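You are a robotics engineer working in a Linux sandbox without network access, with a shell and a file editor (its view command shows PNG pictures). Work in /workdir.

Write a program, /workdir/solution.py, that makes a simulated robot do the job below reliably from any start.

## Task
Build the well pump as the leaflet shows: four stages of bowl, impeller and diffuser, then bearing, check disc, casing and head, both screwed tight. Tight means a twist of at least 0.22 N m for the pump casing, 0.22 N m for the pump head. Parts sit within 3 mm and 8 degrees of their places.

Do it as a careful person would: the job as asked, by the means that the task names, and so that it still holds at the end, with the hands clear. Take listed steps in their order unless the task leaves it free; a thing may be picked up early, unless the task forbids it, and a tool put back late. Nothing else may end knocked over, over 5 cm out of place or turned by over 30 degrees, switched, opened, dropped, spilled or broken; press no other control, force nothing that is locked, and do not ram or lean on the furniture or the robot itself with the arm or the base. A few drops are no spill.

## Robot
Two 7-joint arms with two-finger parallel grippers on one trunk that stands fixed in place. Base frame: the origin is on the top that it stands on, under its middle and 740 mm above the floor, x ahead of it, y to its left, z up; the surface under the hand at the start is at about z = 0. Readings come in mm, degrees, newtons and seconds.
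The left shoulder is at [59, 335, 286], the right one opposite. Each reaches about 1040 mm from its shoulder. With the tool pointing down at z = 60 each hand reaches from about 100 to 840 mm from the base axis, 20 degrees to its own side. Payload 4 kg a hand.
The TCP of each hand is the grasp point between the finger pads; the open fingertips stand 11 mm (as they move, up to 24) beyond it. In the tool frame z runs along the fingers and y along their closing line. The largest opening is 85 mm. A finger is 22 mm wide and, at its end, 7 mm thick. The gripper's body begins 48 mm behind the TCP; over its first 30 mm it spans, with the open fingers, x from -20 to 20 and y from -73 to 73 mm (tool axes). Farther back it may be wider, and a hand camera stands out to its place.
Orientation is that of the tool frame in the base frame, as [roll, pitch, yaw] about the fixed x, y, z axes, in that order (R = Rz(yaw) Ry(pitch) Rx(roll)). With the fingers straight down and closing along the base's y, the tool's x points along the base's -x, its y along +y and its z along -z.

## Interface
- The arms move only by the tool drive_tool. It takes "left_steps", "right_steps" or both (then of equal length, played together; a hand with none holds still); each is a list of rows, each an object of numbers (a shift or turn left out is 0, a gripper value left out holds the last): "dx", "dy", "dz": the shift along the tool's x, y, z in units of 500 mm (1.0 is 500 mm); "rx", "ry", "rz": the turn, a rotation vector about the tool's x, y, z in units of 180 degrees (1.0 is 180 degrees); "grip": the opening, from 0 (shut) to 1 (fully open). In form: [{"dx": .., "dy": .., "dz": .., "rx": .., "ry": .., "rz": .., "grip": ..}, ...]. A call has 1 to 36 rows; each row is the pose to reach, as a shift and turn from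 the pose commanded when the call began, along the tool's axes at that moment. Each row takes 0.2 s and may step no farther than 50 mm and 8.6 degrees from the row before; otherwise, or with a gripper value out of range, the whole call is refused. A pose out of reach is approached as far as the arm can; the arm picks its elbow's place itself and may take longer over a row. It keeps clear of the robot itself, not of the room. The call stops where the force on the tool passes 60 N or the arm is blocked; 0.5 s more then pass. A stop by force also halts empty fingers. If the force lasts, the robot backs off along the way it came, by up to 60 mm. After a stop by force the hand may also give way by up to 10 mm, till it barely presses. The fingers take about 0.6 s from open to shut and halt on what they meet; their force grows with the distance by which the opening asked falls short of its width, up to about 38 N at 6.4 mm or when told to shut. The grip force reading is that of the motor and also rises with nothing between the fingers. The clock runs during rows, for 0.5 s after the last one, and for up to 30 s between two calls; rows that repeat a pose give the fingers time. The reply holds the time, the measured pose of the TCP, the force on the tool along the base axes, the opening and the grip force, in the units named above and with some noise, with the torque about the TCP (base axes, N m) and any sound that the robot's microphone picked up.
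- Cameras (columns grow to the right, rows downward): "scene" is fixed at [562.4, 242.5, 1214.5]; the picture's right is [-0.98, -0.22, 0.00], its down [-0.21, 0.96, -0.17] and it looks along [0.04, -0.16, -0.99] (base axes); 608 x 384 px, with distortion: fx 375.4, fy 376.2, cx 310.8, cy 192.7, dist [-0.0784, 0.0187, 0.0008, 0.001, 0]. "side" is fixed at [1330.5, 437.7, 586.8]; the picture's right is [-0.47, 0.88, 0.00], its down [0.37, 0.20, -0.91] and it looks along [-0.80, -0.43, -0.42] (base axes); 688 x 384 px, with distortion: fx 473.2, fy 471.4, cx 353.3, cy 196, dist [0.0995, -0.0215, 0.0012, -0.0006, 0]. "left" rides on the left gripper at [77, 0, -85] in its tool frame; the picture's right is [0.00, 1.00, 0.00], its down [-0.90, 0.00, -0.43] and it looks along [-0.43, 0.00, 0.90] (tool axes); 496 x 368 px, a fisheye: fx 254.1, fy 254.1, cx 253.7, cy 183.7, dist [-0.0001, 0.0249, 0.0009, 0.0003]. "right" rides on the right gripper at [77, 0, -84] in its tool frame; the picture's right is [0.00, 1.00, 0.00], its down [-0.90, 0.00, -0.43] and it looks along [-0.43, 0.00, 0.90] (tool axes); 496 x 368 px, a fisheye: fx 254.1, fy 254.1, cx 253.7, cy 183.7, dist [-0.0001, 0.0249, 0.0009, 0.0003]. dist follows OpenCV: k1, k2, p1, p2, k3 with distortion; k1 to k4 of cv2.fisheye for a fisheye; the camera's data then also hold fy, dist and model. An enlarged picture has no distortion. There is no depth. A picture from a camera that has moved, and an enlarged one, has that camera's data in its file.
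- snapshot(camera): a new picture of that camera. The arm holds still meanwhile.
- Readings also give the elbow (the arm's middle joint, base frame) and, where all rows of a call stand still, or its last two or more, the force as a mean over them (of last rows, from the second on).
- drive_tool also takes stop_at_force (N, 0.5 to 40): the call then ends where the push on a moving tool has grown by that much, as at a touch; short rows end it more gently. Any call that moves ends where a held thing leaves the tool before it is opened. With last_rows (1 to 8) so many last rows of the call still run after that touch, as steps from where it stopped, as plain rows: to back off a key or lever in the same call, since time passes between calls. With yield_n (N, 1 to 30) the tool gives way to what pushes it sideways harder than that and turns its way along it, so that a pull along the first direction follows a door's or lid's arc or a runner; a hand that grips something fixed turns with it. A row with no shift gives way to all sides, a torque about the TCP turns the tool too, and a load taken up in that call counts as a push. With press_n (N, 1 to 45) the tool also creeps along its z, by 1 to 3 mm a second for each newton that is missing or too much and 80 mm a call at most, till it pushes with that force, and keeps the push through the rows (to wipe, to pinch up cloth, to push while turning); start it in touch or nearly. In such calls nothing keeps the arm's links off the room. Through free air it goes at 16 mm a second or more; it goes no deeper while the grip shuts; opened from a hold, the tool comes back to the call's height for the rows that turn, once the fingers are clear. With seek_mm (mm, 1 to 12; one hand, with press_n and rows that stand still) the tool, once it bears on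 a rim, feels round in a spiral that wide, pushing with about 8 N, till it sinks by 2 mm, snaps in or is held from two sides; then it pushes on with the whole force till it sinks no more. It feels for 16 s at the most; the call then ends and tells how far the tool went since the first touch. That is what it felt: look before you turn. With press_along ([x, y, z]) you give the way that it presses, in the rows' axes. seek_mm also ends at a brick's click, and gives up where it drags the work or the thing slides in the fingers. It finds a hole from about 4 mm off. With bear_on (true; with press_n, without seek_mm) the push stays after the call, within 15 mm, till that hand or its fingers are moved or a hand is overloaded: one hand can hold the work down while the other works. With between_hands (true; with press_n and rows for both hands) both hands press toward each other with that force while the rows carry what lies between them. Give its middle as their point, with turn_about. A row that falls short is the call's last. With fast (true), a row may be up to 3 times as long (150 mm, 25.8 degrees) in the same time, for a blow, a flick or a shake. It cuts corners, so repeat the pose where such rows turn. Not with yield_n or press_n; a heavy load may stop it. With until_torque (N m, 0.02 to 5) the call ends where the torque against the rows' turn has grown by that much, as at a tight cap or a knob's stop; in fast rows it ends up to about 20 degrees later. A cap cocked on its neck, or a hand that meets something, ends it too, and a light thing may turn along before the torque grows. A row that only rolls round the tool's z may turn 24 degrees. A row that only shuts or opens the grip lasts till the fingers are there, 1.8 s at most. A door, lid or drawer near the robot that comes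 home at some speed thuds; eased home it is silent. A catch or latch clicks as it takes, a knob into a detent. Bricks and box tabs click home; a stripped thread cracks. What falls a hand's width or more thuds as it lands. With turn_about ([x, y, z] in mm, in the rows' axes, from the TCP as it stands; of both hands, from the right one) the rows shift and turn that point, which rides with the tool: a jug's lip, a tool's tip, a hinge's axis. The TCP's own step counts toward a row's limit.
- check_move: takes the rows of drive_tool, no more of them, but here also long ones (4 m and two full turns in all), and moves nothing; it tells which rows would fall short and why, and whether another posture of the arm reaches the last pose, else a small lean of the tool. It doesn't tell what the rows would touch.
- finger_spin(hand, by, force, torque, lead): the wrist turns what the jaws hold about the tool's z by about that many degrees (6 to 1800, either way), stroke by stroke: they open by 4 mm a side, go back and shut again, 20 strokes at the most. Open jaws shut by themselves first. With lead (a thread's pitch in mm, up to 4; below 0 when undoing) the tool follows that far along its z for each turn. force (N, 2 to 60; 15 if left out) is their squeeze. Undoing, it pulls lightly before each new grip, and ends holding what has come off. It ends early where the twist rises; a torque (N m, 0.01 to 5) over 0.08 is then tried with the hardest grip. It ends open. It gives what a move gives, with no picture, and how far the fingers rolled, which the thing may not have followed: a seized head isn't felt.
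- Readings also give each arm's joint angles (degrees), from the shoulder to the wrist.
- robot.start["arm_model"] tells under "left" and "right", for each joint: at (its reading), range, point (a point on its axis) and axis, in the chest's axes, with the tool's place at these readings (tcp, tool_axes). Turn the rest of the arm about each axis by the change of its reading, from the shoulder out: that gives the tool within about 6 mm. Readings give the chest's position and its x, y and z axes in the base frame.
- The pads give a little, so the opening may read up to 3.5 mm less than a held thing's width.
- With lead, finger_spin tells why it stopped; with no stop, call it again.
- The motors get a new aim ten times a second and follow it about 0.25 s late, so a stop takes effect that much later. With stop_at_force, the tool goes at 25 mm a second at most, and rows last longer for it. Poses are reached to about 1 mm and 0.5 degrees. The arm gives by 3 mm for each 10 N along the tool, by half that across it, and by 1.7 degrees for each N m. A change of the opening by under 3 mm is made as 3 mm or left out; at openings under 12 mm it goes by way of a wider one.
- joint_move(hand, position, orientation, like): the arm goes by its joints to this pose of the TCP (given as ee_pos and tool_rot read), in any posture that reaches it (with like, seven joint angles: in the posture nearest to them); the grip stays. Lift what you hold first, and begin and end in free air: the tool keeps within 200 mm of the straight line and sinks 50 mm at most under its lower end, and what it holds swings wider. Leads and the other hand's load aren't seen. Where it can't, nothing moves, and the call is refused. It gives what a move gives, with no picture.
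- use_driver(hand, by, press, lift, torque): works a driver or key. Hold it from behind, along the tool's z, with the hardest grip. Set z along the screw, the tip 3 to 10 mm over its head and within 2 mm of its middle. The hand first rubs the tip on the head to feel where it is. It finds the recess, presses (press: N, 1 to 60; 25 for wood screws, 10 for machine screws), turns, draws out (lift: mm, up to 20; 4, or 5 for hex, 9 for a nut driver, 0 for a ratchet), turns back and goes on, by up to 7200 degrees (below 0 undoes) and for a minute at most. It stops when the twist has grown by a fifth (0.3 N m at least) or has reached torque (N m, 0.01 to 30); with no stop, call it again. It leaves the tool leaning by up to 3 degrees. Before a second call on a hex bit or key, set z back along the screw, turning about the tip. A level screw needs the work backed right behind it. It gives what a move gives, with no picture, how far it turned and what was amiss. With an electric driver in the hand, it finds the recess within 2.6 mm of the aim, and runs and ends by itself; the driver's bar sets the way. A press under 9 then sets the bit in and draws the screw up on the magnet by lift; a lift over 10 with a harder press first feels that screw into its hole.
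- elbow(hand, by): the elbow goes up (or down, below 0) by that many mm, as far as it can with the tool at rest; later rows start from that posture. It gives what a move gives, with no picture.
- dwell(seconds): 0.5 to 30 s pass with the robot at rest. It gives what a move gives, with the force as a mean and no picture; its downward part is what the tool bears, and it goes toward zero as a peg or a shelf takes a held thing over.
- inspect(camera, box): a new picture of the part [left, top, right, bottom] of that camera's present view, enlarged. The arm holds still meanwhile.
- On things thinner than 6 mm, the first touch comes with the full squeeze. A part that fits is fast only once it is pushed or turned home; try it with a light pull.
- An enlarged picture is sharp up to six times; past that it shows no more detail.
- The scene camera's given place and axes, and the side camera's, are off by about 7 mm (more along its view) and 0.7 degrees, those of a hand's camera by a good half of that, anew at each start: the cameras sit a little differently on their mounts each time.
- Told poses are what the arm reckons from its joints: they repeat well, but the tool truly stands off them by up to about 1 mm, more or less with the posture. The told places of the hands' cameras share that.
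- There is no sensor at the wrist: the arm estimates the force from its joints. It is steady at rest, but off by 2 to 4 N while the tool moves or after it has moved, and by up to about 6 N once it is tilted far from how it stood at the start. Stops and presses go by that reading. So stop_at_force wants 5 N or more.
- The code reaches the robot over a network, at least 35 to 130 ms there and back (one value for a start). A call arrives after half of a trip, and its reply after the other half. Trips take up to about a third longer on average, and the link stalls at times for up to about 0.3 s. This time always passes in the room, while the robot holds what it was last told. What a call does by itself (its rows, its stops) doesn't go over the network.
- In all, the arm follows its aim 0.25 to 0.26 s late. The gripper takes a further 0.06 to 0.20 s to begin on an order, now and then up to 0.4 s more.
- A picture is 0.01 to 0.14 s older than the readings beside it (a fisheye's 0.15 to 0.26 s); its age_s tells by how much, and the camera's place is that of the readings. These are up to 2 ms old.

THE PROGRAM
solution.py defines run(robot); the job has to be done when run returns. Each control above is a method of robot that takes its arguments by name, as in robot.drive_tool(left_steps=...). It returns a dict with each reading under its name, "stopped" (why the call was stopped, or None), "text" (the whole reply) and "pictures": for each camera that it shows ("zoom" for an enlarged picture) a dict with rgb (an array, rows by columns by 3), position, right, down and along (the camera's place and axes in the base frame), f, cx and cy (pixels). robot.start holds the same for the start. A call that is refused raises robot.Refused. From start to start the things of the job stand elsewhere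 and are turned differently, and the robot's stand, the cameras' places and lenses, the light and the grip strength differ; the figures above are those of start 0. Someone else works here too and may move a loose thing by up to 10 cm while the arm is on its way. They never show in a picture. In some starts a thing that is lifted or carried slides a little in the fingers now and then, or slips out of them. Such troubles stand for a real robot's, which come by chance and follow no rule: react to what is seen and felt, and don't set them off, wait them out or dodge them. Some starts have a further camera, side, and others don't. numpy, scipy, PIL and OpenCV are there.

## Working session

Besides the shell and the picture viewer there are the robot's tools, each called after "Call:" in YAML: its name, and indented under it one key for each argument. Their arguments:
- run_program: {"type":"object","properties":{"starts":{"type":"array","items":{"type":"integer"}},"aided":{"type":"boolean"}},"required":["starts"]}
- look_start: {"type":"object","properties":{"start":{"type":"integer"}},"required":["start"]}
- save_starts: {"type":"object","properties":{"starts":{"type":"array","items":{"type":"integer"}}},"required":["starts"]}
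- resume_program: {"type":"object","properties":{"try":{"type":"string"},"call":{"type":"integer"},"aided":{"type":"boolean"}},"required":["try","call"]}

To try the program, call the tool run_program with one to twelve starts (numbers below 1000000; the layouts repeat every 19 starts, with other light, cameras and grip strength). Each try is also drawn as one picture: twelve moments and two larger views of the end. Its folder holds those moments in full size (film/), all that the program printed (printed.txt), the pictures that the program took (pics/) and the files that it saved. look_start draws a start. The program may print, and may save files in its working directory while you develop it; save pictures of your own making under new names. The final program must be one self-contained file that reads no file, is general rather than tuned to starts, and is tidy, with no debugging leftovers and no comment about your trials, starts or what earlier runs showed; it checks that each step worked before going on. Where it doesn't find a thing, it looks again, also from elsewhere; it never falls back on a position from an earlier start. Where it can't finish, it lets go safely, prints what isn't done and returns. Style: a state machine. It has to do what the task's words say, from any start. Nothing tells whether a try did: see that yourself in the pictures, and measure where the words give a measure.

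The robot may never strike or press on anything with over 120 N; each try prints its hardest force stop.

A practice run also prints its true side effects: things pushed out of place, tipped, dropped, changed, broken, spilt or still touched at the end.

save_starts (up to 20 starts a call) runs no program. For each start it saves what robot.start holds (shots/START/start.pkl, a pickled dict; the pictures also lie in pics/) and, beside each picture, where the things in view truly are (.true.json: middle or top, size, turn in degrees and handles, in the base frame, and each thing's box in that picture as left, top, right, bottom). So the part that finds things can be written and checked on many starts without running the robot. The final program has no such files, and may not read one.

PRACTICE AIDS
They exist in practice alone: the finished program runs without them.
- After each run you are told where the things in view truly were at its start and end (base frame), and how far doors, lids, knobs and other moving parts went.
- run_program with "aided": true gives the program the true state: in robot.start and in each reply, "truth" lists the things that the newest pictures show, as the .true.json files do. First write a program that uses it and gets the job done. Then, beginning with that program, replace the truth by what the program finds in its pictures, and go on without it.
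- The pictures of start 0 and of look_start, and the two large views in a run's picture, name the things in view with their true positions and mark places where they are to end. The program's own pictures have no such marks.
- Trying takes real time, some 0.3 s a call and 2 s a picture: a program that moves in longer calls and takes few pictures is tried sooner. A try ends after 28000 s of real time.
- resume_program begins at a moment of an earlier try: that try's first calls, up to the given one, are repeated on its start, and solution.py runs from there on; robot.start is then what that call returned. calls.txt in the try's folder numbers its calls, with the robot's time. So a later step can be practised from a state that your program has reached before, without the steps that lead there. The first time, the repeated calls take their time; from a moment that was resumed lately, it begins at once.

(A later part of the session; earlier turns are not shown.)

```bash
cd /workdir && cat dev/p8_job.py
```

```text
# ---------------------------------------------------------------- the job

# The leaflet's steps: each part with the height at which its underside comes to rest.
STEPS = [(kind, seat + 25 * stage) for stage in range(4)
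         for kind, seat in ((BOWL, 63), (IMPELLER, 66), (DIFFUSER, 74))]
STEPS += [(BEARING, 163), (DISC, 175), (CASING, 61), (HEAD, 189)]
PITCH, THREAD = 2.0, 6.0   # of both screw joints: the advance in one turn, and in all
TIGHT = 0.35               # N m, well over the 0.22 that is asked for
X, Y = heading(0.0), heading(90.0)


class Job:
    """The state machine.  Each state is a method that does one thing, checks it, and returns the next state."""

    def __init__(self, robot):
        self.robot = robot
        self.arms = [Arm(robot, side) for side in ("left", "right")]
        self.room = Room(self.arms)
        self.steps = list(STEPS)
        self.arm, self.pick, self.hold = self.arms[0], None, None
        self.scene_shift = np.zeros(3)
        self.upper_end, self.upside_down = None, False
        self.setbacks = self.misses = 0

    def run(self):
        state = self.find_pump
        while state:
            try:
                state = state()
            except (Trouble, self.robot.Refused) as trouble:
                print(f"{self.kind.name}, {state.__name__}: {trouble}")
                self.setbacks += 1
                state = self.recover if self.setbacks < 6 else self.give_up

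    @property
    def kind(self):
        return self.steps[0][0]

    @property
    def seat(self):
        return self.steps[0][1]

    @property
    def height(self):
        """The height of the held part's underside."""
        return self.hold.frame(self.arm)[0][2]

    def use(self, arm):
        """Makes this the working arm; the other one keeps out of its way."""
        if arm is not self.arm:
            self.arm.park()
            self.arm = arm

    def go_if_clear(self, pose, gap):
        """Takes the empty hand over the top to the pose if the way is clear; tells whether it did."""
        level = max(pose.p[2], self.arm.pose.p[2], 270)
        route = [self.arm.pose.raised_to(level), pose.raised_to(level), pose]
        if not self.room.rehearse(Stance.now(self.arm), [(goal, gap) for goal in route], pump_top=30):
            return False
        self.arm.move(*route, gap=gap, rest=3)
        return True

    def look_round(self):
        view = self.arm.look()
        return self.room.notice(view, view.p, min(view.p[2], 450))

    def scene(self, box=None):
        picture = (self.robot.inspect(camera="scene", box=box)["pictures"]["zoom"] if box
                   else self.robot.snapshot(camera="scene")["pictures"]["scene"])
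        view = View.of(picture)
        return replace(view, p=view.p + self.scene_shift)

    # ------------------------------------------------------------ getting to know the table

    def find_pump(self):
        for arm in self.arms:
            arm.park()
        for look in (self.scene, *(arm.look for arm in self.arms)):
            table = TableMap(look(), (450, 0), 660, self.room.screens(), cell=4.0)
            score, pump, yaw = table.plate()
            if score > 0.45:
                score, leaflet = table.leaflet(pump, yaw)
                self.room.pump, self.room.leaflet = pump, leaflet if score > 0.35 else None
                return self.calibrate
        raise Trouble("the base is not to be seen")

    def calibrate(self):
        """Each hand's camera measures the base, and with it its own place on the hand."""
        room = self.room
        for arm in reversed(self.arms):
            if arm.pump is not None:
                continue
            self.use(arm)
            views, score, way = [], 0, np.sign(arm.chain.shoulder[1])
            for turned in (20, 70, -50, -20, 45, -75):
                az = arm.radial(room.pump) + way * (turned + 7 * self.setbacks)
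                if len(views) < 3 and self.go_if_clear(arm.over(room.pump, 360, az, 35), 85):
                    if score < 0.4:
                        wide = arm.look()
                        score, pump, yaw = TableMap(wide, wide.p, 160, []).plate()
                    views += [arm.look(pump, 95)] if score >= 0.4 else []
            if len(views) < 2:
                raise Trouble("the base was not seen from enough sides")
            mount, pump, yaw, share = calibrate(views, pump, yaw)
            if share < 0.55:
                raise Trouble("the base does not look as it should")
            arm.mount, arm.pump, arm.shaft_yaw = mount, pump, yaw
            shift = pump - at_height(room.pump, 0)
            self.scene_shift, room.pump = self.scene_shift + shift, pump
            if room.leaflet:
                room.leaflet.foot += shift
        return self.survey

    def survey(self):
        """Lists the loose parts from the scene camera and both hands' cameras."""
        for arm in self.arms:
            arm.park()
        whole = self.scene()
        for middle in product((200, 700), (-400, 0, 400), (0,)):
            corners = whole.project(middle + grid(999, 300 * X, 300 * Y))
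            low, high = (np.clip(end, 0, whole.size - 1) for end in (corners.min(0), corners.max(0)))
            if (high - low).min() > 40:
                self.room.notice(self.scene([int(v) for v in (*low, *high)]), middle, 320)
        for arm in self.arms:
            self.use(arm)
            self.look_round()
        return self.choose

    def search(self):
        """Sweeps the table with the hands' cameras until a part of the wanted kind shows."""
        for arm in self.arms:
            self.use(arm)
            for radius, angle in [(380, a) for a in range(-90, 91, 36)] + [(680, a) for a in range(66, -67, -22)]:
                spot = arm.chain.shoulder + radius * heading(angle + 9 * self.setbacks)
                if self.go_if_clear(arm.over(spot, 420, arm.radial(spot), 30), 85):
                    if any(part.kind is self.kind for part in self.look_round()):
                        return self.choose
        raise Trouble("no such part is to be seen")

    # ------------------------------------------------------------ taking a part

    def choose(self):
        parts = [part for part in self.room.parts if part.kind is self.kind]
        if not parts:
            return self.search
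        stances = [Stance.now(self.arm)] + [Stance.parked(arm) for arm in self.arms if arm is not self.arm]
        for onward in (plan_dock, plan_put_down):
            _, self.pick = plan_pick(self.room, stances, parts, lambda *held: onward(self.room, *held, self.seat),
                                     self.upper_end)
            if self.pick:
                return self.approach
            if not self.arm.is_parked:
                self.arm.park()
                return self.choose
        self.room.parts = [part for part in self.room.parts if part not in parts]
        raise Trouble("there is no room to take it")

    def approach(self):
        """Hovers over the chosen part and measures it and its neighbours from there."""
        pick, room, kind = self.pick, self.room, self.kind
        self.use(pick.arm)
        arm = self.arm
        arm.move(*pick.approach(arm.pose), gap=pick.hold.opening, rest=3)
        arm.settle()
        seen = [part for part in self.look_round() if part.kind is kind and norm(part.p - pick.part.p) < 40]
        self.misses += 1
        if self.misses > 12:
            raise Trouble("no such part could be taken")
        if not seen and pick.part not in room.parts:
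            return self.choose
        part, az, aim = (seen or [pick.part])[0], pick.az, pick.part.p
        if kind is CASING:
            part.p, part.yaw, share = fit_lying_casing(arm.look(at_height(part.p, 28), 100), part)
            az += wrap(part.yaw - az, 180)
        else:
            reach = 8 if seen else 20
            view = arm.look(at_height(part.p, kind.height / 2), kind.radius + reach + 6)
            p, _, share = fit_round(view, kind, part.p, np.eye(3), grid(0.7, reach * X, reach * Y),
                                    (20, 20, 0.05, 0.05, 0.05))
            part.p = at_height(p, 0)
        self.pick = replace(pick, part=part, az=az)
        if share < 0.5:
            room.failures.append((part.p, az))
            if not seen:
                room.parts.remove(part)
            return self.choose
        route = [(pose, pick.hold.opening) for pose in self.pick.descent()]
        if norm(part.p - aim) > 25 or not room.rehearse(Stance.now(arm), route, part):
            return self.choose
        return self.grasp

    def grasp(self):
        arm, pick = self.arm, self.pick
        self.room.failures.append((pick.part.p, pick.az))
        arm.move(pick.grasp.raised_to(HOVER), pick.grasp.shifted(50 * UP))
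        if arm.feel(-50 * UP, 10, 5.0):
            raise Trouble("the fingers met something on their way down")
        arm.settle()
        arm.grip(0)
        if abs(arm.gap - self.kind.width) > 3.5:
            raise Trouble(f"the fingers shut to {arm.gap:.0f} mm")
        self.hold, self.upside_down = pick.hold, False
        self.room.parts.remove(pick.part)
        self.room.failures.pop()
        arm.move(self.hold.aloft(arm.pose))
        return self.carry

    # ------------------------------------------------------------ putting it on

    def gauge(self):
        """Measures how the part sits in the hand; tells whether the picture was clear."""
        arm, kind = self.arm, self.kind
        p, axes = self.hold.frame(arm)
        view = arm.look(p + axes[:, 2] * kind.circles[0][1], kind.radius + 10)
        shifts = grid(0.7, 6 * axes[:, 0], 0.7 * axes[:, 1], 6 * axes[:, 2])
        p, axes, share = fit_round(view, kind, p, axes, shifts, (3, 1, 3, 0.05, 0.05), kind.width)
        if share < 0.4:
            return False
        twist = bore_twist(view, p, axes) if kind is IMPELLER else 0.0
        self.hold = replace(self.hold, offset=arm.axes.T @ (p - arm.p), twist=twist)
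        return True

    def carry(self):
        """Brings the part over the shaft, upright and turned to fit."""
        arm = self.arm
        for _ in range(2 if self.kind is IMPELLER else 1):
            _, az = plan_dock(self.room, Stance.now(arm), self.hold, self.seat)
            if az is None:
                return self.put_down
            arm.move(self.hold.upright(arm.pump, CARRY, az), rest=3)
            if not self.gauge():
                return self.put_down
        return self.insert

    def lower(self, to, force, step):
        """Lowers the part until its underside is at this height; tells whether it met something first."""
        return self.arm.feel((to - self.height) * UP, force, step)

    def insert(self):
        arm, hold, seat = self.arm, self.hold, self.seat
        az = arm.pose.az
        if self.kind is IMPELLER:
            az += wrap(arm.shaft_yaw - hold.twist - az, 60)
        entry = max(SHAFT_TOP, self.room.built) + 5
        for nudge in (0 * X, 0.8 * X, -0.8 * X, 0.8 * Y, -0.8 * Y):
            arm.move(hold.upright(arm.pump + nudge, entry, az))
            arm.settle()
            if self.kind is IMPELLER:
                if self.lower(SHAFT_TOP - 12, 25, 1.5) and self.height > SHAFT_TOP - 5:
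                    continue
                self.lower(seat + 3, 40, 5.0)
                self.lower(seat - 12, 12, 1.0)
            elif not self.lower(seat + 6, 12, 5.0):
                self.lower(seat - 10, 10, 1.0)
            if self.height < seat + 2.5:
                return self.check
            entry = min(entry, self.height + 5)
        raise Trouble(f"it sticks {self.height - seat:.0f} mm over its seat")

    def measure(self, low, high):
        """The height of the part on the pump, looked for between these heights; None if it is not seen."""
        arm, kind = self.arm, self.kind
        p = at_height(arm.pump, (low + high) / 2)
        view = arm.look(p + kind.circles[0][1] * UP, kind.radius + 12)
        shifts = grid(0.7, 2 * X, 2 * Y, (high - low) / 2 * UP)
        p, _, share = fit_round(view, kind, p, turn(arm.pose.az * UP), shifts, (2, 2, 20, 0.05, 0.05), arm.gap)
        return p[2] if share > 0.3 else None

    def check(self):
        """Lets go and sees whether the part rests on its seat."""
        arm = self.arm
        arm.grip(self.hold.opening)
        height = self.measure(self.height - 4, self.height + 4)
        if self.kind is CASING and height is not None and height < self.seat - THREAD / 2:
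            arm.grip(0)
            self.upside_down = True
            arm.feel((self.room.built + 8 - self.height) * UP, 20, 5.0)
            arm.move(self.hold.aloft(arm.pose))
            return self.put_down
        arm.move(self.hold.aloft(arm.pose).shifted(25 * UP))
        self.hold = None
        self.room.built = max(self.room.built, self.seat + self.kind.height)
        return self.tighten if self.kind in (CASING, HEAD) else self.advance

    def tighten(self):
        """Screws the part down from above until the twist rises."""
        arm, rolled = self.arm, 0.0
        level = self.seat + (131 if self.kind is CASING else 29)
        if not any(self.go_if_clear(Pose(at_height(arm.pump, 270), arm.radial(arm.pump) + turned, 0.0), 76)
                   for turned in (0, 30, -30, 60, -60)):
            raise Trouble("the hand cannot get over the pump")
        arm.settle()
        if arm.feel((level - 270) * UP, 10, 5.0):
            raise Trouble("the fingers met something on their way down")
        while rolled < 2000:
            reply = arm.read(self.robot.finger_spin(hand=arm.side, by=1440, force=25, lead=PITCH, torque=TIGHT))
            arm.adopt()
            rolled += reply["fingers rolled"]
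            if reply["stopped"]:
                break
        arm.grip(85)
        self.measure(self.seat - 12, self.seat + 3)
        arm.move(arm.pose.raised_to(290))
        return self.advance

    def advance(self):
        self.steps.pop(0)
        self.setbacks = self.misses = 0
        return self.choose if self.steps else self.finish

    def finish(self):
        for arm in self.arms:
            arm.park()
        print("The pump is built and screwed tight.")

    # ------------------------------------------------------------ when something goes wrong

    def put_down(self):
        """Sets the held part on a free spot, to be taken afresh."""
        arm, hold = self.arm, self.hold
        _, part = plan_put_down(self.room, Stance.now(arm), hold, self.seat)
        if not part:
            raise Trouble("there is no free spot for it")
        down = hold.on_table(part.p, part.yaw)
        arm.move(hold.aloft(down), down.shifted(60 * UP))
        self.room.parts.append(part)
        if arm.feel(-54 * UP, 10, 5.0):
            raise Trouble("the spot is not free")
        arm.feel(-12 * UP, 7, 1.0)
        arm.grip(hold.opening)
        if self.upside_down or self.upper_end is not None:
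            self.upper_end = part.yaw + 180 * self.upside_down
        self.hold = None
        arm.move(hold.aloft(down))
        return self.choose

    def recover(self):
        arm = self.arm
        arm.read(self.robot.dwell(seconds=1))
        if self.hold and abs(arm.gap - self.kind.width) < 4:
            arm.move(self.hold.aloft(arm.pose))
            return self.put_down
        self.hold = None
        if self.room.pump is None:
            return self.find_pump
        if any(arm.pump is None for arm in self.arms):
            return self.calibrate
        arm.grip(self.pick.hold.opening if self.pick else 85)
        return self.survey

    def give_up(self):
        print("Not done:", ", ".join(kind.name for kind, _ in self.steps))


def run(robot):
    Job(robot).run()
```

```bash
cd /workdir && cat dev/p4_room.py dev/p5_map.py dev/p6_fit.py
```

```text
# ---------------------------------------------------------------- the room

LEAFLET_WIDTH, LEAFLET_HEIGHT, LEAFLET_LEAN, WALL_BEHIND_LEAFLET = 430.0, 255.0, 34.0, 205.0


@dataclass
class Leaflet:
    """The middle of the leaflet's lower edge, and the level directions into it and into the wall."""
    foot: np.ndarray
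    back: np.ndarray
    wall: np.ndarray

    def distance(self, points):
        """How far the points are from the leaflet and from the wall behind it."""
        v = points - self.foot
        depth, across = v @ self.back, np.abs(v @ np.cross(UP, self.back))
        slope = np.radians(LEAFLET_LEAN)
        card = np.max([v[..., 2] * np.sin(slope) - depth * np.cos(slope), across - LEAFLET_WIDTH / 2,
                       v[..., 2] - LEAFLET_HEIGHT, -depth], axis=0)
        return np.minimum(card, WALL_BEHIND_LEAFLET - v @ self.wall)


def upright(p, radius, height):
    """A cylinder [middle, axis, radius, half length] that stands on the table."""
    return np.concatenate([at_height(p, height / 2), UP, [radius, height / 2]])


def cylinder_distance(points, cylinders):
    """The distance of each point from the nearest cylinder."""
    v = points[:, None] - cylinders[:, :3]
    along = (v * cylinders[:, 3:6]).sum(-1)
    out = np.sqrt(np.maximum((v * v).sum(-1) - along ** 2, 0)) - cylinders[:, 6]
    beyond = np.abs(along) - cylinders[:, 7]
    outside = np.hypot(np.maximum(out, 0), np.maximum(beyond, 0))
    return (outside + np.minimum(np.maximum(out, beyond), 0)).min(1)
# ---------------------------------------------------------------- finding things on the table

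class TableMap:
    """A square of a picture laid flat on the table, in tones against the table's own colour."""

    def __init__(self, view, middle, reach, balls, leaflet=None, cell=2.0):
        steps = np.arange(-reach, reach + 1, cell)
        self.view, self.cell = view, cell
        self.points = at_height(middle, 10) + np.stack(np.meshgrid(steps, steps, [0], indexing="ij"), -1)[:, :, 0]
        self.colours, self.shown = view.sample(self.points)
        rays = self.points - view.p
        rays /= np.linalg.norm(rays, axis=2, keepdims=True)
        self.shown &= rays[..., 2] < -0.68
        for ball in balls:
            v = ball[:3] - view.p
            if norm(v) > ball[3] + 20:
                self.shown &= rays @ v < np.sqrt(v @ v - ball[3] ** 2)
        for height in np.arange(0, min(view.p[2], 260), 40) if leaflet else ():
            self.shown &= leaflet.distance(view.p + rays * ((height - view.p[2]) / rays[..., 2:])) > 8
        table = np.median(self.colours[self.shown], 0) if self.shown.any() else np.zeros(3)
        filled = np.where(self.shown[..., None], self.colours, table).astype(np.uint8)
        local, close = (cv2.resize(cv2.medianBlur(filled[::5, ::5].copy(), size), self.shown.shape) for size in (21, 11))
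        cast = tones(local, 128.0)[..., 1:]
        self.shown &= np.abs(cast - 0.05).max(2) < 0.2
        if self.shown.any():
            self.shown &= np.abs(cast - np.median(cast[self.shown], 0)).max(2) < 0.1
        self.tone = np.dstack([tones(self.colours, close)[..., 0], tones(self.colours, local)[..., 1:]])

    def like(self, ranges):
        """Where lightness, chroma and hue lie within the ranges."""
        light, red, yellow = np.moveaxis(self.tone, -1, 0)
        values = light, np.hypot(red, yellow), np.degrees(np.arctan2(yellow, red))
        return np.all([between(v, *limits) for v, limits in zip(values, ranges)], 0) & self.shown

    def match(self, mask, size, inside, around):
        """By how much the mask fills one shape more than another; both are functions of x and y."""
        steps = np.arange(-np.ceil(size / self.cell), np.ceil(size / self.cell) + 1) * self.cell
        x, y = np.meshgrid(steps, steps, indexing="ij")
        kernel = inside(x, y) / inside(x, y).sum() - around(x, y) / around(x, y).sum()
        return cv2.filter2D(mask.astype(np.float32), -1, kernel, borderType=cv2.BORDER_CONSTANT)

    def match_turned(self, mask, size, inside, around, yaws, where=lambda yaw: 1):
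        """The best match of shapes that may be turned: its score, place and yaw."""
        best = (-1.0, None, None)
        for yaw in yaws:
            c, s, _ = heading(yaw)
            score = self.match(mask(yaw), size, *(lambda x, y, f=f: f(c * x + s * y, c * y - s * x) for f in (inside, around)))
            score *= where(yaw)
            if score.max() > best[0]:
                best = score.max(), self.points.reshape(-1, 3)[score.argmax()], float(yaw)
        return best

    def foot(self, point, height):
        """The spot under a thing that shows at this point of the map and has its middle at this height."""
        return at_height(self.view.p + (point - self.view.p) * (self.view.p[2] - height) / (self.view.p[2] - 10), 0)

    def near(self, p, radius):
        return np.linalg.norm(self.points[..., :2] - p[:2], axis=2) < radius

    def bare(self, part):
        """Whether the map shows nothing but table where the part was."""
        radius = part.kind.radius + 10
        tone = self.tone[self.near(part.p, radius) & self.shown]
        if len(tone) < 2.9 * (radius / self.cell) ** 2:
            return False
        return np.percentile(np.abs(tone - np.median(tone, 0)).max(1), 92) < 0.07 and abs(tone[:, 0].mean()) < 0.3

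    def stands_out(self, point, radius):
        """The contrast against the table that a round part's rim reaches on nearly all sides."""
        radii = radius + np.array([-8, -6, -4, -2, 0, 2, 8, 11, 14])
        cells = (point - self.points[0, 0] + heading(np.arange(0.0, 360, 10))[:, None] * radii[:, None]) / self.cell
        cells = cells[..., 1::-1].astype(np.float32)
        shown = cv2.remap(self.shown.astype(np.uint8), cells, None, cv2.INTER_NEAREST)[:, :7].all(1)
        if shown.mean() < 0.65:
            return 0.0
        tone = cv2.remap(self.tone, cells, None, cv2.INTER_LINEAR)[shown]
        face = np.median(tone[:, :4], (0, 1))
        along = tone @ face / max(norm(face), 1e-6)
        return np.percentile(along[:, :6].max(1) - np.maximum(along[:, 6:].min(1), 0), 12) / max(norm(face), 0.2)

    def casing(self):
        """The lying casing, if any: a patch of its size whose shading runs in straight bands."""
        light = cv2.GaussianBlur(tones(self.colours, 128.0)[..., 0], (0, 0), 0.8)
        grey = cv2.erode(self.like(CASING.tone).astype(np.uint8), np.ones((3, 3)))
        slope = np.stack([*np.gradient(light), 0 * light], -1)

        def bands(yaw):
            return grey * np.clip((np.abs(slope @ heading(yaw + 90)) - 3 * np.abs(slope @ heading(yaw))) / 0.02, 0, 1)

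        score, point, yaw = self.match_turned(bands, 110, lambda x, y: outside(x, y, 62, 30) < 0,
                                              lambda x, y: between(outside(x, y, 68, 28), 10, 30), range(0, 180, 6))
        return [Part(CASING, self.foot(point, 28), yaw, score)] if score > 0.3 else []

    def parts(self):
        """The loose parts in view; the kinds that are surest to tell claim their spots first."""
        found = []
        for kind in (IMPELLER, DISC, BEARING, HEAD, CASING, DIFFUSER, BOWL):
            if kind is CASING:
                found += self.casing()
                continue
            r = kind.radius
            score = self.match(self.like(kind.tone), r + 20, lambda x, y: between(np.hypot(x, y), 0.45 * r, r),
                               lambda x, y: between(np.hypot(x, y), r + 8, r + 18))
            while score.max() > 0.45:
                point = self.points.reshape(-1, 3)[score.argmax()]
                part = Part(kind, self.foot(point, 0.6 * kind.height), score=score.max())
                if all(other.distance(part.p) > 15 for other in found) and self.stands_out(point, r) > 0.36:
                    found.append(part)
                score[self.near(point, 2 * r)] = 0
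        return found

    def plate(self):
        """The green plate with the brass base on it: score, place and yaw."""
        green = self.like((ANY, (0.15, 9), (130, 180))) | self.like((ANY, (0.15, 9), (-180, -160)))
        return self.match_turned(lambda yaw: green, 110, lambda x, y: (outside(x, y, 60, 50) < 0) & (np.hypot(x, y) > 32),
                                 lambda x, y: between(outside(x, y, 60, 50), 5, 20), range(0, 180, 6))

    def leaflet(self, pump, plate_yaw):
        """The leaflet, from the edge of its paper that faces the pump; the wall is square to the plate."""
        table = np.median(self.colours[self.near(pump, 300)], 0)
        tone = tones(self.colours, table)
        paper = (tone[..., 0] > 0.15) & (np.abs(tone[..., 1:]) < 0.12).all(2)
        half = LEAFLET_WIDTH / 2
        score, point, yaw = self.match_turned(
            lambda yaw: paper, half + 50, lambda x, y: outside(x - 25, y, 25, half) < 0,
            lambda x, y: between(outside(x - 25, y, 25, half), 0, 30) & (x < 30), range(0, 360, 3),
            where=lambda yaw: (self.points - pump) @ heading(yaw) > 120)
        return score, Leaflet(self.foot(point, 0), heading(yaw), heading(yaw + wrap(plate_yaw - yaw, 90)))


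def tones(colours, table):
    r, g, b = np.moveaxis((colours + 8.0) / (table + 8.0), -1, 0)
    light = (r + g + b) / 3
    return np.stack([np.log(light), (r - g) / light, (g - b) / light], -1).astype(np.float32)


def between(x, low, high):
    return (x >= low) & (x <= high)


def outside(x, y, half_x, half_y):
    return np.maximum(np.abs(x) - half_x, np.abs(y) - half_y)
# ---------------------------------------------------------------- fitting outlines to close-up pictures
# An outline is an array of points (n, 2, 3): each place with the direction across the edge there.

def circle(radius, height, count=60):
    normals = heading(np.arange(count) * 360 / count)
    return np.stack([radius * normals + height * UP, normals], 1)


def polygon(distances, half_lengths, height, count):
    """The sides of a polygon, the first facing along x."""
    sides = []
    for i, (distance, half) in enumerate(zip(distances, half_lengths)):
        normal = heading(i * 360 / len(distances))
        points = distance * normal + height * UP + np.linspace(-half, half, count)[:, None] * np.cross(UP, normal)
        sides.append(np.stack([points, 0 * points + normal], 1))
    return np.vstack(sides)


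def hexagon(across, height):
    return polygon([across / 2] * 6, [0.21 * across] * 6, height, 7)


def placed(outline, p, axes):
    return outline @ axes.T + np.stack([p, np.zeros(3)])


def edge_strength(view, outline, offsets, blur, light=1.0):
    """How fast the colour changes across each point of the outline, at these offsets from it."""
    colours, shown = view.sample(outline[:, :1] + outline[:, 1:] * offsets[:, None])
    step = offsets[1] - offsets[0]
    slope = gaussian_filter1d(tones(colours, 128.0) * (light, 1, 1), blur / step, axis=1, order=1) / step
    return np.linalg.norm(slope, axis=2) * shown.all(1)[:, None]


def fit_outlines(scene, x, expected, spread, reaches, light=1.0):
    """Adjusts x until the outlines lie on the nearest edges; scene(x) gives (view, outline) pairs.

    Returns x, which keeps to the expected values within their spread, and the share of the points that fit.
    """
    for reach in reaches:
        offsets, marks = np.linspace(-1.5 * reach, 1.5 * reach, 61), []
        for view, outline in scene(x):
            strength = edge_strength(view, outline, offsets, max(0.2, reach / 8), light)
            best = (strength * np.exp(-0.5 * (offsets / reach) ** 2))[:, 1:-1].argmax(1) + 1
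            left, peak, right = (strength[np.arange(len(best)), best + i] for i in (-1, 0, 1))
            found = offsets[best] + 0.025 * reach * np.clip((left - right) / (left - 2 * peak + right - 1e-9), -1, 1)
            points, normals = outline[:, 0], outline[:, 1]
            pixels = view.project(points + normals * found[:, None])
            across = view.project(points + normals * (found[:, None] + 1)) - pixels
            marks.append((pixels, across / (across ** 2).sum(1, keepdims=True), peak > 0.02))

        def misses(x):
            return np.concatenate([((view.project(outline[:, 0]) - pixels) * across).sum(1)[seen]
                                   for (view, outline), (pixels, across, seen) in zip(scene(x), marks)])

        def residuals(x):
            miss = misses(x) * 4 / reach
            return np.concatenate([miss / np.sqrt(1 + miss ** 2) * np.sqrt(60 / max(len(miss), 60)),
                                   (x - expected) / spread])

        x = least_squares(residuals, x, method="lm", max_nfev=150).x
    return x, (np.abs(misses(x)) < reach / 2).sum() / sum(len(seen) for _, _, seen in marks)


def best_of(view, outlines, width=0.5):
    """Which of the outlines lies on the most edge."""
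    inner, outer = (tones(view.sample(outlines[:, :, 0] + outlines[:, :, 1] * side)[0], 128.0)
                    for side in (-width, width))
    return np.minimum(np.linalg.norm(inner - outer, axis=2), 0.2).sum(1).argmax()


def grid(step, *reaches):
    """Shifts that fill a box; each reach is a vector from its middle to one of its faces."""
    shares = np.meshgrid(*[np.linspace(-1, 1, 2 * int(np.ceil(norm(reach) / step)) + 1) for reach in reaches])
    return np.stack(shares, -1).reshape(-1, len(reaches)) @ np.array(reaches, float)


def shifted(outline, shifts):
    return outline + np.stack([shifts, 0 * shifts], 1)[:, None]


def fit_round(view, kind, p, axes, shifts, spread, gap=np.inf):
    """A part near the given frame, tried at the shifts: its place, its axes and the share of its edges that fit.

    spread tells how far it may be off along its three axes and tilted about the first two.
    Fingers that stand a gap apart along the second axis hide what lies beyond them.
    """
    outline = np.vstack([circle(*edge) for edge in kind.circles])
    if kind is CASING:
        outline = np.vstack([outline, flanks((view.p - p) @ axes)])
    outline = outline[np.abs(outline[:, 0, 1]) < gap / 2]
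    first = shifts[best_of(view, shifted(placed(outline, p, axes), shifts))] @ axes

    def frame(x):
        return p + axes @ x[:3], axes @ turn([x[3], x[4], 0])

    x, share = fit_outlines(lambda x: [(view, placed(outline, *frame(x)))], np.append(first, [0, 0]),
                            np.zeros(5), np.array(spread), (1.0, 0.7, 0.5))
    return *frame(x), share


def bore_twist(view, p, axes):
    """How the impeller's hexagonal bore is turned in its frame, from the directions of the edges round it."""
    x, y = np.meshgrid(*[np.arange(-6, 6, 0.1)] * 2, indexing="ij")
    colours, _ = view.sample(p + np.dstack([x, y, 0 * x + IMPELLER.height]) @ axes.T)
    along_x, along_y = np.gradient(cv2.GaussianBlur(tones(colours, 128.0), (0, 0), 2.0), axis=(0, 1))
    slope = along_x + 1j * along_y
    on_rim = between(np.abs((slope.conj() * (x + 1j * y)[..., None]).real) / (np.abs(slope) + 1e-9), 3.7, 4.9)
    votes = np.minimum(np.abs(slope), 0.05) * on_rim * (np.hypot(x, y) < 5.5)[..., None] * np.exp(6j * np.angle(slope))
    return float(np.degrees(np.angle(votes.sum())) / 6)


def flanks(eye):
    """The two sides of the upright casing as they show from this point."""
    normals = heading(bearing(eye) + np.array([1, -1]) * np.degrees(np.arccos(27.6 / max(norm(eye[:2]), 28))))
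    return np.array([(27.6 * normal + z * UP, normal) for normal in normals for z in np.linspace(88, 128, 30)])


def fit_lying_casing(view, part):
    """The lying casing as seen from above: its spot, its yaw and the share that fits."""
    arc = np.radians(np.linspace(-65, 65, 20))
    ends = [((68 * s, 28 * np.sin(a), 28 + 28 * np.cos(a)), (s, 0, 0)) for s in (1, -1) for a in arc]
    sides = [((x, 27.9 * s, 31), (0, s, 0)) for s in (1, -1) for x in np.linspace(-62, 62, 20)]
    outline = np.array(ends + sides)
    shifts = grid(2.0, 26 * heading(part.yaw), 14 * heading(part.yaw + 90))
    tries = np.array([(*(part.p + shift)[:2], part.yaw + t) for t in range(-8, 9, 2) for shift in shifts])
    outlines = np.vstack([shifted(placed(outline, part.p, turn((part.yaw + t) * UP)), shifts) for t in range(-8, 9, 2)])
    x = tries[best_of(view, outlines, 1.2)]
    x, share = fit_outlines(lambda x: [(view, placed(outline, at_height(x, 0), turn(x[2] * UP)))], x, x,
                            np.full(3, 5.0), (2.5, 1.5))
    return at_height(x, 0), x[2], share


PLATE = polygon([60, 50, 60, 50], [42, 52, 42, 52], 5.6, 20)
BRASS, SHAFT = circle(28.05, 54.5), hexagon(8, 172.7)


def calibrate(views, pump, yaw):
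    """From views above the bare base: the camera's mount, the pump's place and turn, and the share that fits."""
    x = expected = np.array([0, 0, 0, 0, 0, 0, pump[0], pump[1], yaw], float)
    for outline, reaches in ((PLATE, (14, 8, 4)), (np.vstack([PLATE, BRASS]), (3, 2)),
                             (np.vstack([PLATE, BRASS, SHAFT]), (1.5, 1, 0.7))):
        def scene(x, outline=outline):
            return [(view.corrected(x[:6]), placed(outline, at_height(x[6:], 0), turn(x[8] * UP))) for view in views]

        x, share = fit_outlines(scene, x, expected, np.array([6, 6, 6, 0.6, 0.6, 0.6, 50, 50, 50]), reaches, light=0.3)
    return x[:6], at_height(x[6:], 0), x[8], share
```

```bash
cd /workdir && cat dev/p7_plan.py dev/dbg.py dev/e11.py; cat lg; cat tmp/lib.py
```

```text
# ---------------------------------------------------------------- what is known, and what can be done

MAST = [upright((0, 0), 52, 90), upright((-20, 0), 40, 900), np.array([-12, 0, 100, 1, 0, 0, 31, 95])]
SHAFT_TOP = 175.0
PALM = 48.0     # from the TCP back to the gripper's body
CARRY = 228.0   # the height of a carried part's underside
HOVER = 120.0   # the height of the TCP for the last look at a part


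@dataclass(frozen=True)
class Hold:
    """How a part sits in the hand.

    offset is the middle of its underside in the tool frame, lean the tool's lean at which it
    stands upright, and twist the turn of its bore against the tool's az.
    """
    kind: Kind
    offset: np.ndarray
    lean: float
    twist: float = 0.0

    @classmethod
    def on(cls, kind, lean):
        if kind is CASING:
            return cls(kind, 5 * UP - kind.height / 2 * tool_axes(0, lean)[2], lean)
        c, s, _ = heading(lean)
        tip = finger_tip(kind.width)
        tcp = np.array([11 * c - tip * s - 3, 0, 11 * s + tip * c + kind.hold])
        return cls(kind, -tcp @ tool_axes(0, lean), lean)

    @property
    def opening(self):
        return min(self.kind.width + 22, 85)

    def upright(self, spot, height, az):
        """The hand's pose with the part upright, its underside at this height over the spot."""
        return Pose(at_height(spot, height) - tool_axes(az, self.lean) @ self.offset, az, self.lean)

    def on_table(self, spot, az):
        """The hand's pose with the part at rest on the table; the casing lies, its upper end toward az."""
        if self.kind is not CASING:
            return self.upright(spot, 0, az)
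        underside = at_height(spot, CASING.radius) - CASING.height / 2 * heading(az)
        return Pose(underside - tool_axes(az, self.lean - 90) @ self.offset, az, self.lean - 90)

    def aloft(self, pose):
        """The pose raised, if need be, until the part would clear the pump."""
        return pose.raised_to(max(pose.p[2], self.upright(pose.p, CARRY, 0).p[2]))

    def frame(self, arm):
        """Where the part is now, and its axes."""
        return arm.p + arm.axes @ self.offset, arm.axes @ tool_axes(0, self.lean).T


@dataclass(frozen=True)
class Stance:
    """An arm in a pose and posture, real or thought of; room is the least clearance on the way there."""
    arm: Arm
    pose: Pose
    q: np.ndarray
    room: float = np.inf

    @classmethod
    def now(cls, arm):
        return cls(arm, arm.pose, arm.q)

    @classmethod
    def parked(cls, arm):
        return cls(arm, arm.pose_of(*arm.chain.forward(PARKED)[:2]), PARKED)


class Room:
    """What is known of the table and the things on it."""

    def __init__(self, arms):
        self.arms, self.pump, self.leaflet, self.parts, self.built = arms, None, None, [], 63.0
        self.failures = []

    def fixtures(self, pump_top=None):
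        """Cylinders round the mast and the pump; the pump may be cut off at a height."""
        if self.pump is None:
            return MAST
        stack = [upright(self.pump, 28, self.built), upright(self.pump, 8, max(self.built, SHAFT_TOP))]
        return MAST + [upright(self.pump, 76, 11), upright(self.pump, 38, 25)] + (
            [upright(self.pump, 28, pump_top)] if pump_top else stack)

    def screens(self):
        """Balls round all that hides the table."""
        balls = [arm.chain.body(arm.q, arm.gap) for arm in self.arms]
        balls += [[(*arm.chain.shoulder[:2], z, 62) for z in range(10, 290, 40)] for arm in self.arms]
        balls.append([(0, 0, 20, 58), (0, 0, 60, 50), (-50, 0, 100, 40), (0, 0, 100, 40), (50, 0, 100, 40)])
        if self.pump is not None:
            balls.append([(*self.pump[:2], z, 36 if z < self.built else 12) for z in range(15, 200, 15)])
        return np.vstack(balls)

    def notice(self, view, middle, reach):
        """Brings the list of loose parts up to date with a picture; returns those that it shows."""
        table = TableMap(view, middle, reach, self.screens(), self.leaflet)
        table.shown &= table.points[..., 0] > -20
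        seen = [part for part in table.parts() if norm(part.p - self.pump) > 45]
        self.parts = seen + [old for old in self.parts if not table.bare(old) and all(
            new.distance(old.p) > (25 if new.kind is old.kind else 0) for new in seen)]
        return seen

    def is_free(self, part):
        """Whether there is room for the part at its spot, and for the fingers round it."""
        middle, axis, (radius, half) = np.split(part.cylinder, [3, 6])
        points = middle + np.linspace(-half, half, 5)[:, None] * axis
        others = self.fixtures() + [other.cylinder for other in self.parts]
        others += [upright(arm.chain.shoulder, 90, 340) for arm in self.arms]
        return (cylinder_distance(points, np.array(others)).min() > radius + 20
                and not (self.leaflet and self.leaflet.distance(points).min() < radius + 30))

    def rehearse(self, stance, route, without=None, pump_top=None):
        """Runs a route of (pose, opening) in thought, the other arm parked: the stance at its end, or None."""
        arm, start, q, room = stance.arm, stance.pose, stance.q, stance.room
        other = next(a for a in self.arms if a is not arm).chain
        cylinders = np.array(self.fixtures(pump_top) + [upright(other.shoulder, 55, 340)]
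                             + [part.cylinder for part in self.parts if part is not without])
        column, other_arm = upright(arm.chain.shoulder, 60, 340)[None], other.body(PARKED, 85)
        for goal, gap in route:
            for pose in arm.chain.path(start, goal, 30.0):
                before, q = q, arm.chain.follow(q, pose)
                if q is None:
                    return None
                balls = arm.chain.body(q, gap)
                middles, radii = balls[:, :3], balls[:, 3]
                spare = [cylinder_distance(middles, cylinders) - radii, (middles[:, 2] - radii)[6:] + 3,
                         cylinder_distance(middles[:24], column) - radii[:24], [arm.chain.slack(q) - 2],
                         10 - np.abs(q - before) / 6,
                         (np.linalg.norm(middles[:, None] - other_arm[:, :3], axis=2) - other_arm[:, 3]).min(1)
                         - radii - 20]
                if self.leaflet:
                    spare.append(self.leaflet.distance(middles) - radii - 12)
                room = min(room, *map(np.min, spare))
                if room < 0:
                    return None
            start = goal
        return Stance(arm, start, q, room)


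@dataclass(frozen=True)
class Pick:
    """A way to take a part from the table."""
    arm: Arm
    part: Part
    hold: Hold
    az: float

    @property
    def grasp(self):
        return self.hold.on_table(self.part.p, self.az)

    @property
    def lookout(self):
        if self.part.kind is CASING:
            return self.arm.over(self.part.p, 320, self.az, 20)
        return self.grasp.raised_to(HOVER)

    def approach(self, start):
        """The way from the start to where the camera sees the part."""
        if norm((start.p - self.lookout.p)[:2]) < 40 and start.p[2] < CARRY and abs(start.az - self.az) < 10:
            return [self.lookout]
        return [self.hold.aloft(start), self.hold.aloft(self.lookout), self.lookout]

    def descent(self):
        return [self.grasp.raised_to(HOVER), self.grasp]


def first_good(options, enough=7.0, tries=12):
    """Of (stance, value) options in order of preference: the first with enough room, else the roomiest."""
    found = []
    for stance, value in options:
        if stance and stance.room >= enough:
            return stance, value
        found += [(stance, value)] if stance else []
        if len(found) >= tries:
            break
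    return max(found, key=lambda option: option[0].room, default=(None, None))


def plan_dock(room, stance, hold, seat):
    """The az at which to lower the held part onto the pump, with the stance after it."""
    arm, radial = stance.arm, stance.arm.radial(room.pump)
    if hold.lean < 27 and hold.upright(room.pump, seat, 0).p[2] + PALM < SHAFT_TOP + 6:
        return None, None
    choices = radial + np.arange(-120, 121, 20)
    if hold.kind is IMPELLER:
        choices = radial + wrap(arm.shaft_yaw - hold.twist - radial, 60) + np.arange(-120, 121, 60)

    def option(az):
        above = room.rehearse(stance, [(hold.upright(room.pump, CARRY, az), hold.kind.width)])
        down = [(hold.upright(room.pump, seat - 5, az), hold.opening)]
        return above and room.rehearse(above, down, pump_top=seat - 20), az

    return first_good(map(option, sorted(choices, key=lambda az: abs(az - radial) + 0.3 * abs(az - stance.pose.az))))


def plan_pick(room, stances, parts, onward, upper_end=None):
    """The handiest way to take one of the parts after which onward(stance, hold) finds a way on."""
    picks = []
    for stance, part in product(stances, parts):
        radial = stance.arm.radial(part.p)
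        azs, leans = radial + np.arange(-165, 166, 15), (30, 38, 46, 15, 0, -10)
        if part.kind is CASING:
            leans = (60, 70, 80, 90, 105, 120)
            azs = [radial + wrap(az - radial) for az in (part.yaw, part.yaw + 180)
                   if upper_end is None or abs(wrap(az - upper_end)) < 90]
        awkward = (3 * stances.index(stance) + abs(norm((part.p - stance.arm.chain.shoulder)[:2]) - 480) / 100
                   + 20 * max(0.6 - part.score, 0)
                   + (12 if room.leaflet and room.leaflet.distance(stance.arm.chain.shoulder) < 250 else 0))
        for az, lean in product(azs, leans):
            failures = sum(6 if abs(az - tried) < 20 else 3 for spot, tried in room.failures if part.distance(spot) < 0)
            picks.append((awkward + failures + abs(az - radial) / 30 + abs(lean - leans[0]) / 4,
                          stance, Pick(stance.arm, part, Hold.on(part.kind, lean), az)))

    def option(stance, pick):
        route = [(pose, pick.hold.opening) for pose in pick.approach(stance.pose) + pick.descent()]
        lifted = room.rehearse(stance, route + [(pick.hold.aloft(pick.grasp), pick.part.kind.width)], pick.part)
        return lifted and onward(lifted, pick.hold)[0], pick

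    return first_good(option(stance, pick) for _, stance, pick in sorted(picks, key=lambda pick: pick[0]))


def plan_put_down(room, stance, hold, seat):
    """Where and how to put the held part down so that it can be taken from there to the pump, either way up."""
    arm, kind, places = stance.arm, hold.kind, []
    for radius, angle in product((160, 240), range(0, 360, 30)):
        spot = room.pump + radius * heading(angle)
        for turned in (-90, 90, -60, 60, -120, 120) if kind is CASING else (0, -45, 45):
            part = Part(kind, spot, arm.radial(spot) + turned, 1.0)
            if room.is_free(part):
                places.append((abs(norm((spot - arm.chain.shoulder)[:2]) - 450) + norm(spot - stance.pose.p) / 4
                               + 2 * abs(abs(turned) - (90 if kind is CASING else 0)), part))

    def option(part):
        down = hold.on_table(part.p, part.yaw)
        after = room.rehearse(stance, [(hold.aloft(down), kind.width), (down, hold.opening),
                                       (hold.aloft(down), hold.opening)])
        for end in (part.yaw, part.yaw + 180) if kind is CASING else (None,):
            again = after and plan_pick(room, [after], [part], lambda *held: plan_dock(room, *held, seat), end)[0]
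            after = again and replace(after, room=again.room)
        return after, part

    return first_good((option(part) for _, part in sorted(places, key=lambda place: place[0])), tries=4)
import time as _t, pickle as _pk, os as _os
np.set_printoptions(precision=1, suppress=True, linewidth=220)
_LOG = open('log.txt', 'w'); _J = [None]; _last = {}; _FITS = []; _N = [0, 0]
def _log(*a): print(f"[{_N[0]} {_last.get('time', 0):.0f}s]", *a, file=_LOG, flush=True)
class _Spy:
    def __init__(s, r): s._r = r; s.start = r.start; s.Refused = r.Refused
    def __getattr__(s, k):
        f = getattr(s._r, k)
        def g(**kw):
            r = f(**kw); _N[0] += 1; _last.update({k: v for k, v in r.items() if k != 'pictures'})
            if r.get('pictures') and k in ('snapshot', 'inspect'): _N[1] += 1
            ex = [l for l in r['text'].split('\n') if not l.startswith(('left_', 'right_', 'chest', 'time', 'Picture', 'picture')) and 'as was asked' not in l and 'joints allow' not in l and 'so far' not in l and l.strip()]
            if ex and k not in ('snapshot', 'inspect'): _log('   text', k, str(ex)[:300])
            return r
        return g
def _wrap_state(name):
    f = getattr(Job, name)
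    def g(self):
        a = self.arm; _log(name, 16 - len(self.steps), self.steps and self.kind.name, a.side[0], a.p, f'az {a.pose.az:.0f} lean {a.pose.lean:.0f} gap {a.gap}')
        t = _t.process_time()
        try: r = f(self)
        except Exception as e: _log('   !!', repr(e)[:250], self.arm.p, self.arm.gap, self.arm.q); raise
        if name == 'choose' and self.pick: k = self.pick; _log('   pick', k.arm.side, k.part.p, f'az {k.az:.0f} lean {k.hold.lean} cpu {_t.process_time() - t:.1f}')
        if name == 'calibrate': _log('   cal', *[(a.mount.round(2).tolist(), a.pump.round(2).tolist(), round(a.shaft_yaw, 2)) for a in self.arms], self.room.leaflet)
        if name == 'survey': _log('   parts', [(p.kind.name[:4], int(p.p[0]), int(p.p[1])) for p in self.room.parts])
        return r
    g.__name__ = name; setattr(Job, name, g)
for _n in 'find_pump calibrate survey search choose approach grasp carry insert check tighten finish put_down recover give_up inspect_pump regrip take_off turn_over'.split():
    if hasattr(Job, _n): _wrap_state(_n)
def _keep(tag, view, **kw):
    _FITS.append(dict(tag=tag, call=_N[0], state=_J[0] and len(_J[0].steps), view=dict(p=view.p, axes=view.axes, focal=view.focal, middle=view.middle, model=view.model, dist=view.dist), png=cv2.imencode('.png', view.rgb.astype(np.uint8))[1], truth=_last.get('truth'), arm=(_J[0].arm.p, _J[0].arm.axes, _J[0].arm.gap), **kw))
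    with open('fits.pkl', 'ab') as f: _pk.dump(_FITS.pop(), f)
def _near(name, p):
    c = [t for t in _last.get('truth') or [] if name in t['name']]
    return [(t['centre'], t['yaw'], t['tilt']) for t in sorted(c, key=lambda t: norm(np.array(t['centre']) - p))[:1]]
_fr = fit_round
def fit_round(view, kind, p, axes, *a, **k):
    import sys
    r = _fr(view, kind, p, axes, *a, **k); tag = sys._getframe(1).f_code.co_name
    _log('   fit', tag, kind.name, r[0], 'd', (r[0] - p) @ axes, 't', turn_of(axes.T @ r[1]), f'share {r[2]:.2f}', _near(kind.name, r[0]))
    _keep(tag, view, kind=kind.name, p0=p, axes0=axes, out=r, args=(a, k) if tag != 'approach' else None); return r
_fl = fit_lying_casing
def fit_lying_casing(view, part):
    r = _fl(view, part); _log('   fit lying', part.p, part.yaw, '->', r[0], f'{r[1]:.1f} share {r[2]:.2f}', _near('casing', r[0])); _keep('lying', view, kind='casing', p0=part.p, yaw0=part.yaw, out=r); return r
_send = Arm.send
def _s2(self, origin, axes, poses, *a, **k):
    q0 = self.q; r = _send(self, origin, axes, poses, *a, **k)
    if len(poses) > 4 and not r:
        with open('moves.pkl', 'ab') as f: _pk.dump((self.side, q0, [(p.p, p.az, p.lean) for p in poses], self.q, _N[0]), f)
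    return r
Arm.send = _s2
_cal = calibrate
def calibrate(*a):
    r = _cal(*a); _log(f'   share {r[3]:.2f} views {len(a[0])}'); return r
_feel = Arm.feel
def _f2(self, shift, force, step):
    r = _feel(self, shift, force, step); j = _J[0]
    if r or j.hold: _log('   feel', shift[2].round(1), force, r, 'F', self.force, 'part', j.hold and self.pump is not None and j.hold.frame(self)[0] - self.pump)
    return r
Arm.feel = _f2
_notice = Room.notice
def _n2(self, view, middle, reach):
    r = _notice(self, view, middle, reach); _log('   seen', [(p.kind.name[:4], int(p.p[0]), int(p.p[1]), round(float(p.score), 2)) for p in r])
    _keep('notice', view, middle=middle, reach=reach, balls=self.screens(), leaflet=self.leaflet and (self.leaflet.foot, self.leaflet.back, self.leaflet.wall)); return r
Room.notice = _n2
def run(robot):
    t = _t.time(); _J[0] = j = Job(_Spy(robot)); j.run(); _log('end', _N, f'real {_t.time() - t:.0f}s cpu {_t.process_time():.0f}')
def run(robot):
    _J[0] = j = Job(_Spy(robot)); robot = j.robot; rng = np.random.default_rng(int(abs(robot.start['left_ee_pos'][0]) * 10))
    j.find_pump(); j.calibrate(); j.survey()
    def things():
        return robot.snapshot(camera='scene')['truth']
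    K = [BOWL, IMPELLER, DIFFUSER, DISC, HEAD, BEARING, CASING]
    for n in range(30):
        kind = [BOWL, IMPELLER, DIFFUSER, DISC, HEAD, BEARING, BOWL, DIFFUSER, IMPELLER, CASING][n % 10]
        if not any(p.kind is kind for p in j.room.parts): continue
        j.steps = [(kind, 100)]; j.misses = 0; st = j.choose
        try:
            while st.__name__ not in ('carry', 'search'): st = st()
            if st.__name__ == 'search': continue
            arm = j.arm; h = j.hold
            _, part = plan_put_down(j.room, Stance.now(arm), h, 100)
            goal = h.aloft(h.on_table(part.p, part.yaw))
            if kind is CASING: goal = replace(goal, lean=goal.lean + rng.uniform(0, 80))
            poses = arm.chain.path(arm.pose, goal, 45)[:34]; k = max(len(poses) - 3, 0)
            rows = []
            for i, pose in enumerate(poses + [goal]):
                nb = [*(arm.pose.axes.T @ (pose.p - arm.pose.p) / 500), *(turn_of(arm.pose.axes.T @ pose.axes) / 180)]
                rows.append(dict(zip(("dx", "dy", "dz", "rx", "ry", "rz"), map(float, nb)), grip=1.0 if i >= k else 0.0))
            arm.read(robot.drive_tool(**{arm.side + '_steps': rows})); arm.adopt(); j.hold = None
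            robot.dwell(seconds=3); at = arm.p.copy()
            known = [p.p for p in j.room.parts if p.kind is kind] + _odd
            j.go_if_clear(arm.over(at, 420, arm.radial(at), 30), 85); v = arm.look(); T = list(_last['truth']) + things()
            c = [t for t in T if kind.name in t['name'] and all(norm((np.array(t['centre']) - q)[:2]) > 25 for q in known)]
            if not c: _log('DROP', kind.name, 'lost'); continue
            t = min(c, key=lambda t: norm((np.array(t['centre']) - at)[:2])); p = np.array(t['centre'])
            _log('DROP', kind.name, t['centre'], t['yaw'], t['tilt'], 'dist', round(norm((p - at)[:2])))
            j.look_round()
            if j.go_if_clear(arm.over(p, 240, arm.radial(p), 30), 85):
                j.look_round(); v = arm.look(p, 50 if kind is not CASING else 100); _keep('drop', v, kind=kind.name, t=t)
            j.room.parts = [q for q in j.room.parts if norm((q.p - p)[:2]) > 30]
            if t['tilt'] < 5 or kind is CASING and abs(t['tilt'] - 90) < 5: j.room.parts.append(Part(kind, at_height(p, 0), t['yaw'], 0.5))
            else: _odd.append(p); j.room.parts.append(Part(replace(HEAD, name='odd', height=40), at_height(p, 0), 0, 0.5))
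        except Exception as e:
            _log('EXC', repr(e)[:100]); j.hold = None
            try: j.arm.adopt(); j.arm.grip(85); j.arm.park()
            except Exception: pass
    for a in j.arms: a.park()
    j.survey()
_odd = []
#!/usr/bin/env python3
import sys,re,ast
w=int(sys.argv[2]) if len(sys.argv)>2 else 170
for l in open(f'/workdir/runs/{sys.argv[1]}/log.txt'):
    l=l.rstrip()
    if '   seen [' in l and len(sys.argv)<4: continue
    if '   text ' in l:
        l=re.sub(r'''"(left|right) joints allow[^"]*",? ?|'hardest press[^']*',? ?|'stops so far[^']*',? ?''','',l)
        if l.endswith('[]'): continue
    print(re.sub(r' +',' ',l)[:w])
import sys,json,glob,pickle,importlib.util,numpy as np,cv2
np.set_printoptions(precision=1,suppress=True,linewidth=200)
def mod(*files):
    import types
    m=types.ModuleType('sol'); sys.modules['sol']=m
    src=''.join(open('/workdir/dev/'+f).read()+'\n\n' for f in files); open('/workdir/tmp/_m.py','w').write(src)
    exec(compile(src,'/workdir/tmp/_m.py','exec'),m.__dict__); return m
def pic(f):
    f=f.replace('.png','').replace('.json',''); z=json.load(open(f+'.json')); z['rgb']=cv2.imread(f+'.png')[:,:,::-1]; return z
def pics(run,pat='*'): return sorted(f for f in glob.glob(f'/workdir/runs/{run}/pics/{pat}.png'))
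def truth(s):
    th={}
    for f in glob.glob(f'/workdir/shots/{s%19}/pics/*.true.json'):
        for t in json.load(open(f))['things']: th[(t['name'],tuple(t['centre']))]=t
    return list(th.values())
def start(s): return pickle.load(open(f'/workdir/shots/{s%19}/start.pkl','rb'))
def sheet(ims,cols,out='/workdir/tmp/a.png',scale=1):
    h=max(i.shape[0] for i in ims); w=max(i.shape[1] for i in ims); rows=-(-len(ims)//cols); M=np.zeros((rows*h,cols*w,3),np.uint8)
    for k,i in enumerate(ims):
        i=np.clip(i,0,255).astype(np.uint8); i=i if i.ndim==3 else np.dstack([i]*3)
        M[k//cols*h:k//cols*h+i.shape[0],k%cols*w:k%cols*w+i.shape[1]]=i
    if scale!=1: M=cv2.resize(M,None,fx=scale,fy=scale,interpolation=cv2.INTER_AREA)
    cv2.imwrite(out,M[:,:,::-1])
def full():
    return mod('p1_geom.py','p0_kinds.py','p2_view.py','p3_arm.py','p4_room.py','p5_map.py','p6_fit.py','p7_plan.py','p8_job.py')
def fits(S,run):
    out=[]
    with open(f'/workdir/runs/{run}/fits.pkl','rb') as f:
        while True:
            try: d=pickle.load(f)
            except EOFError: return out
            d['run']=run; out.append(d)
def view(S,d): return S.View(cv2.imdecode(d['png'],1).astype(np.float32),**d['view'])
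def kinds(S): return {k.name:k for k in (S.BOWL,S.IMPELLER,S.DIFFUSER,S.BEARING,S.DISC,S.HEAD,S.CASING)}
def dots(v,pts,im=None,col=(255,0,255)):
    im=v.rgb.astype(np.uint8).copy() if im is None else im
    for q in v.project(pts): cv2.circle(im,(int(q[0]+.5),int(q[1]+.5)),1,col,-1)
    return im
def label(im,t): cv2.putText(im,t,(4,18),0,0.6,(255,255,0),2); return im
def overlay(S,d,v=None):
    v=v or view(S,d); k=kinds(S)[d['kind']]; O=np.vstack([S.circle(*e,count=24) for e in k.circles])
    return label(dots(v,S.placed(O,*d['out'][:2])[:,0]),f"{d['run'][:3]}/{d['run'][9:]} c{d['call']} {d['tag']} {d['out'][2]:.2f}")
```

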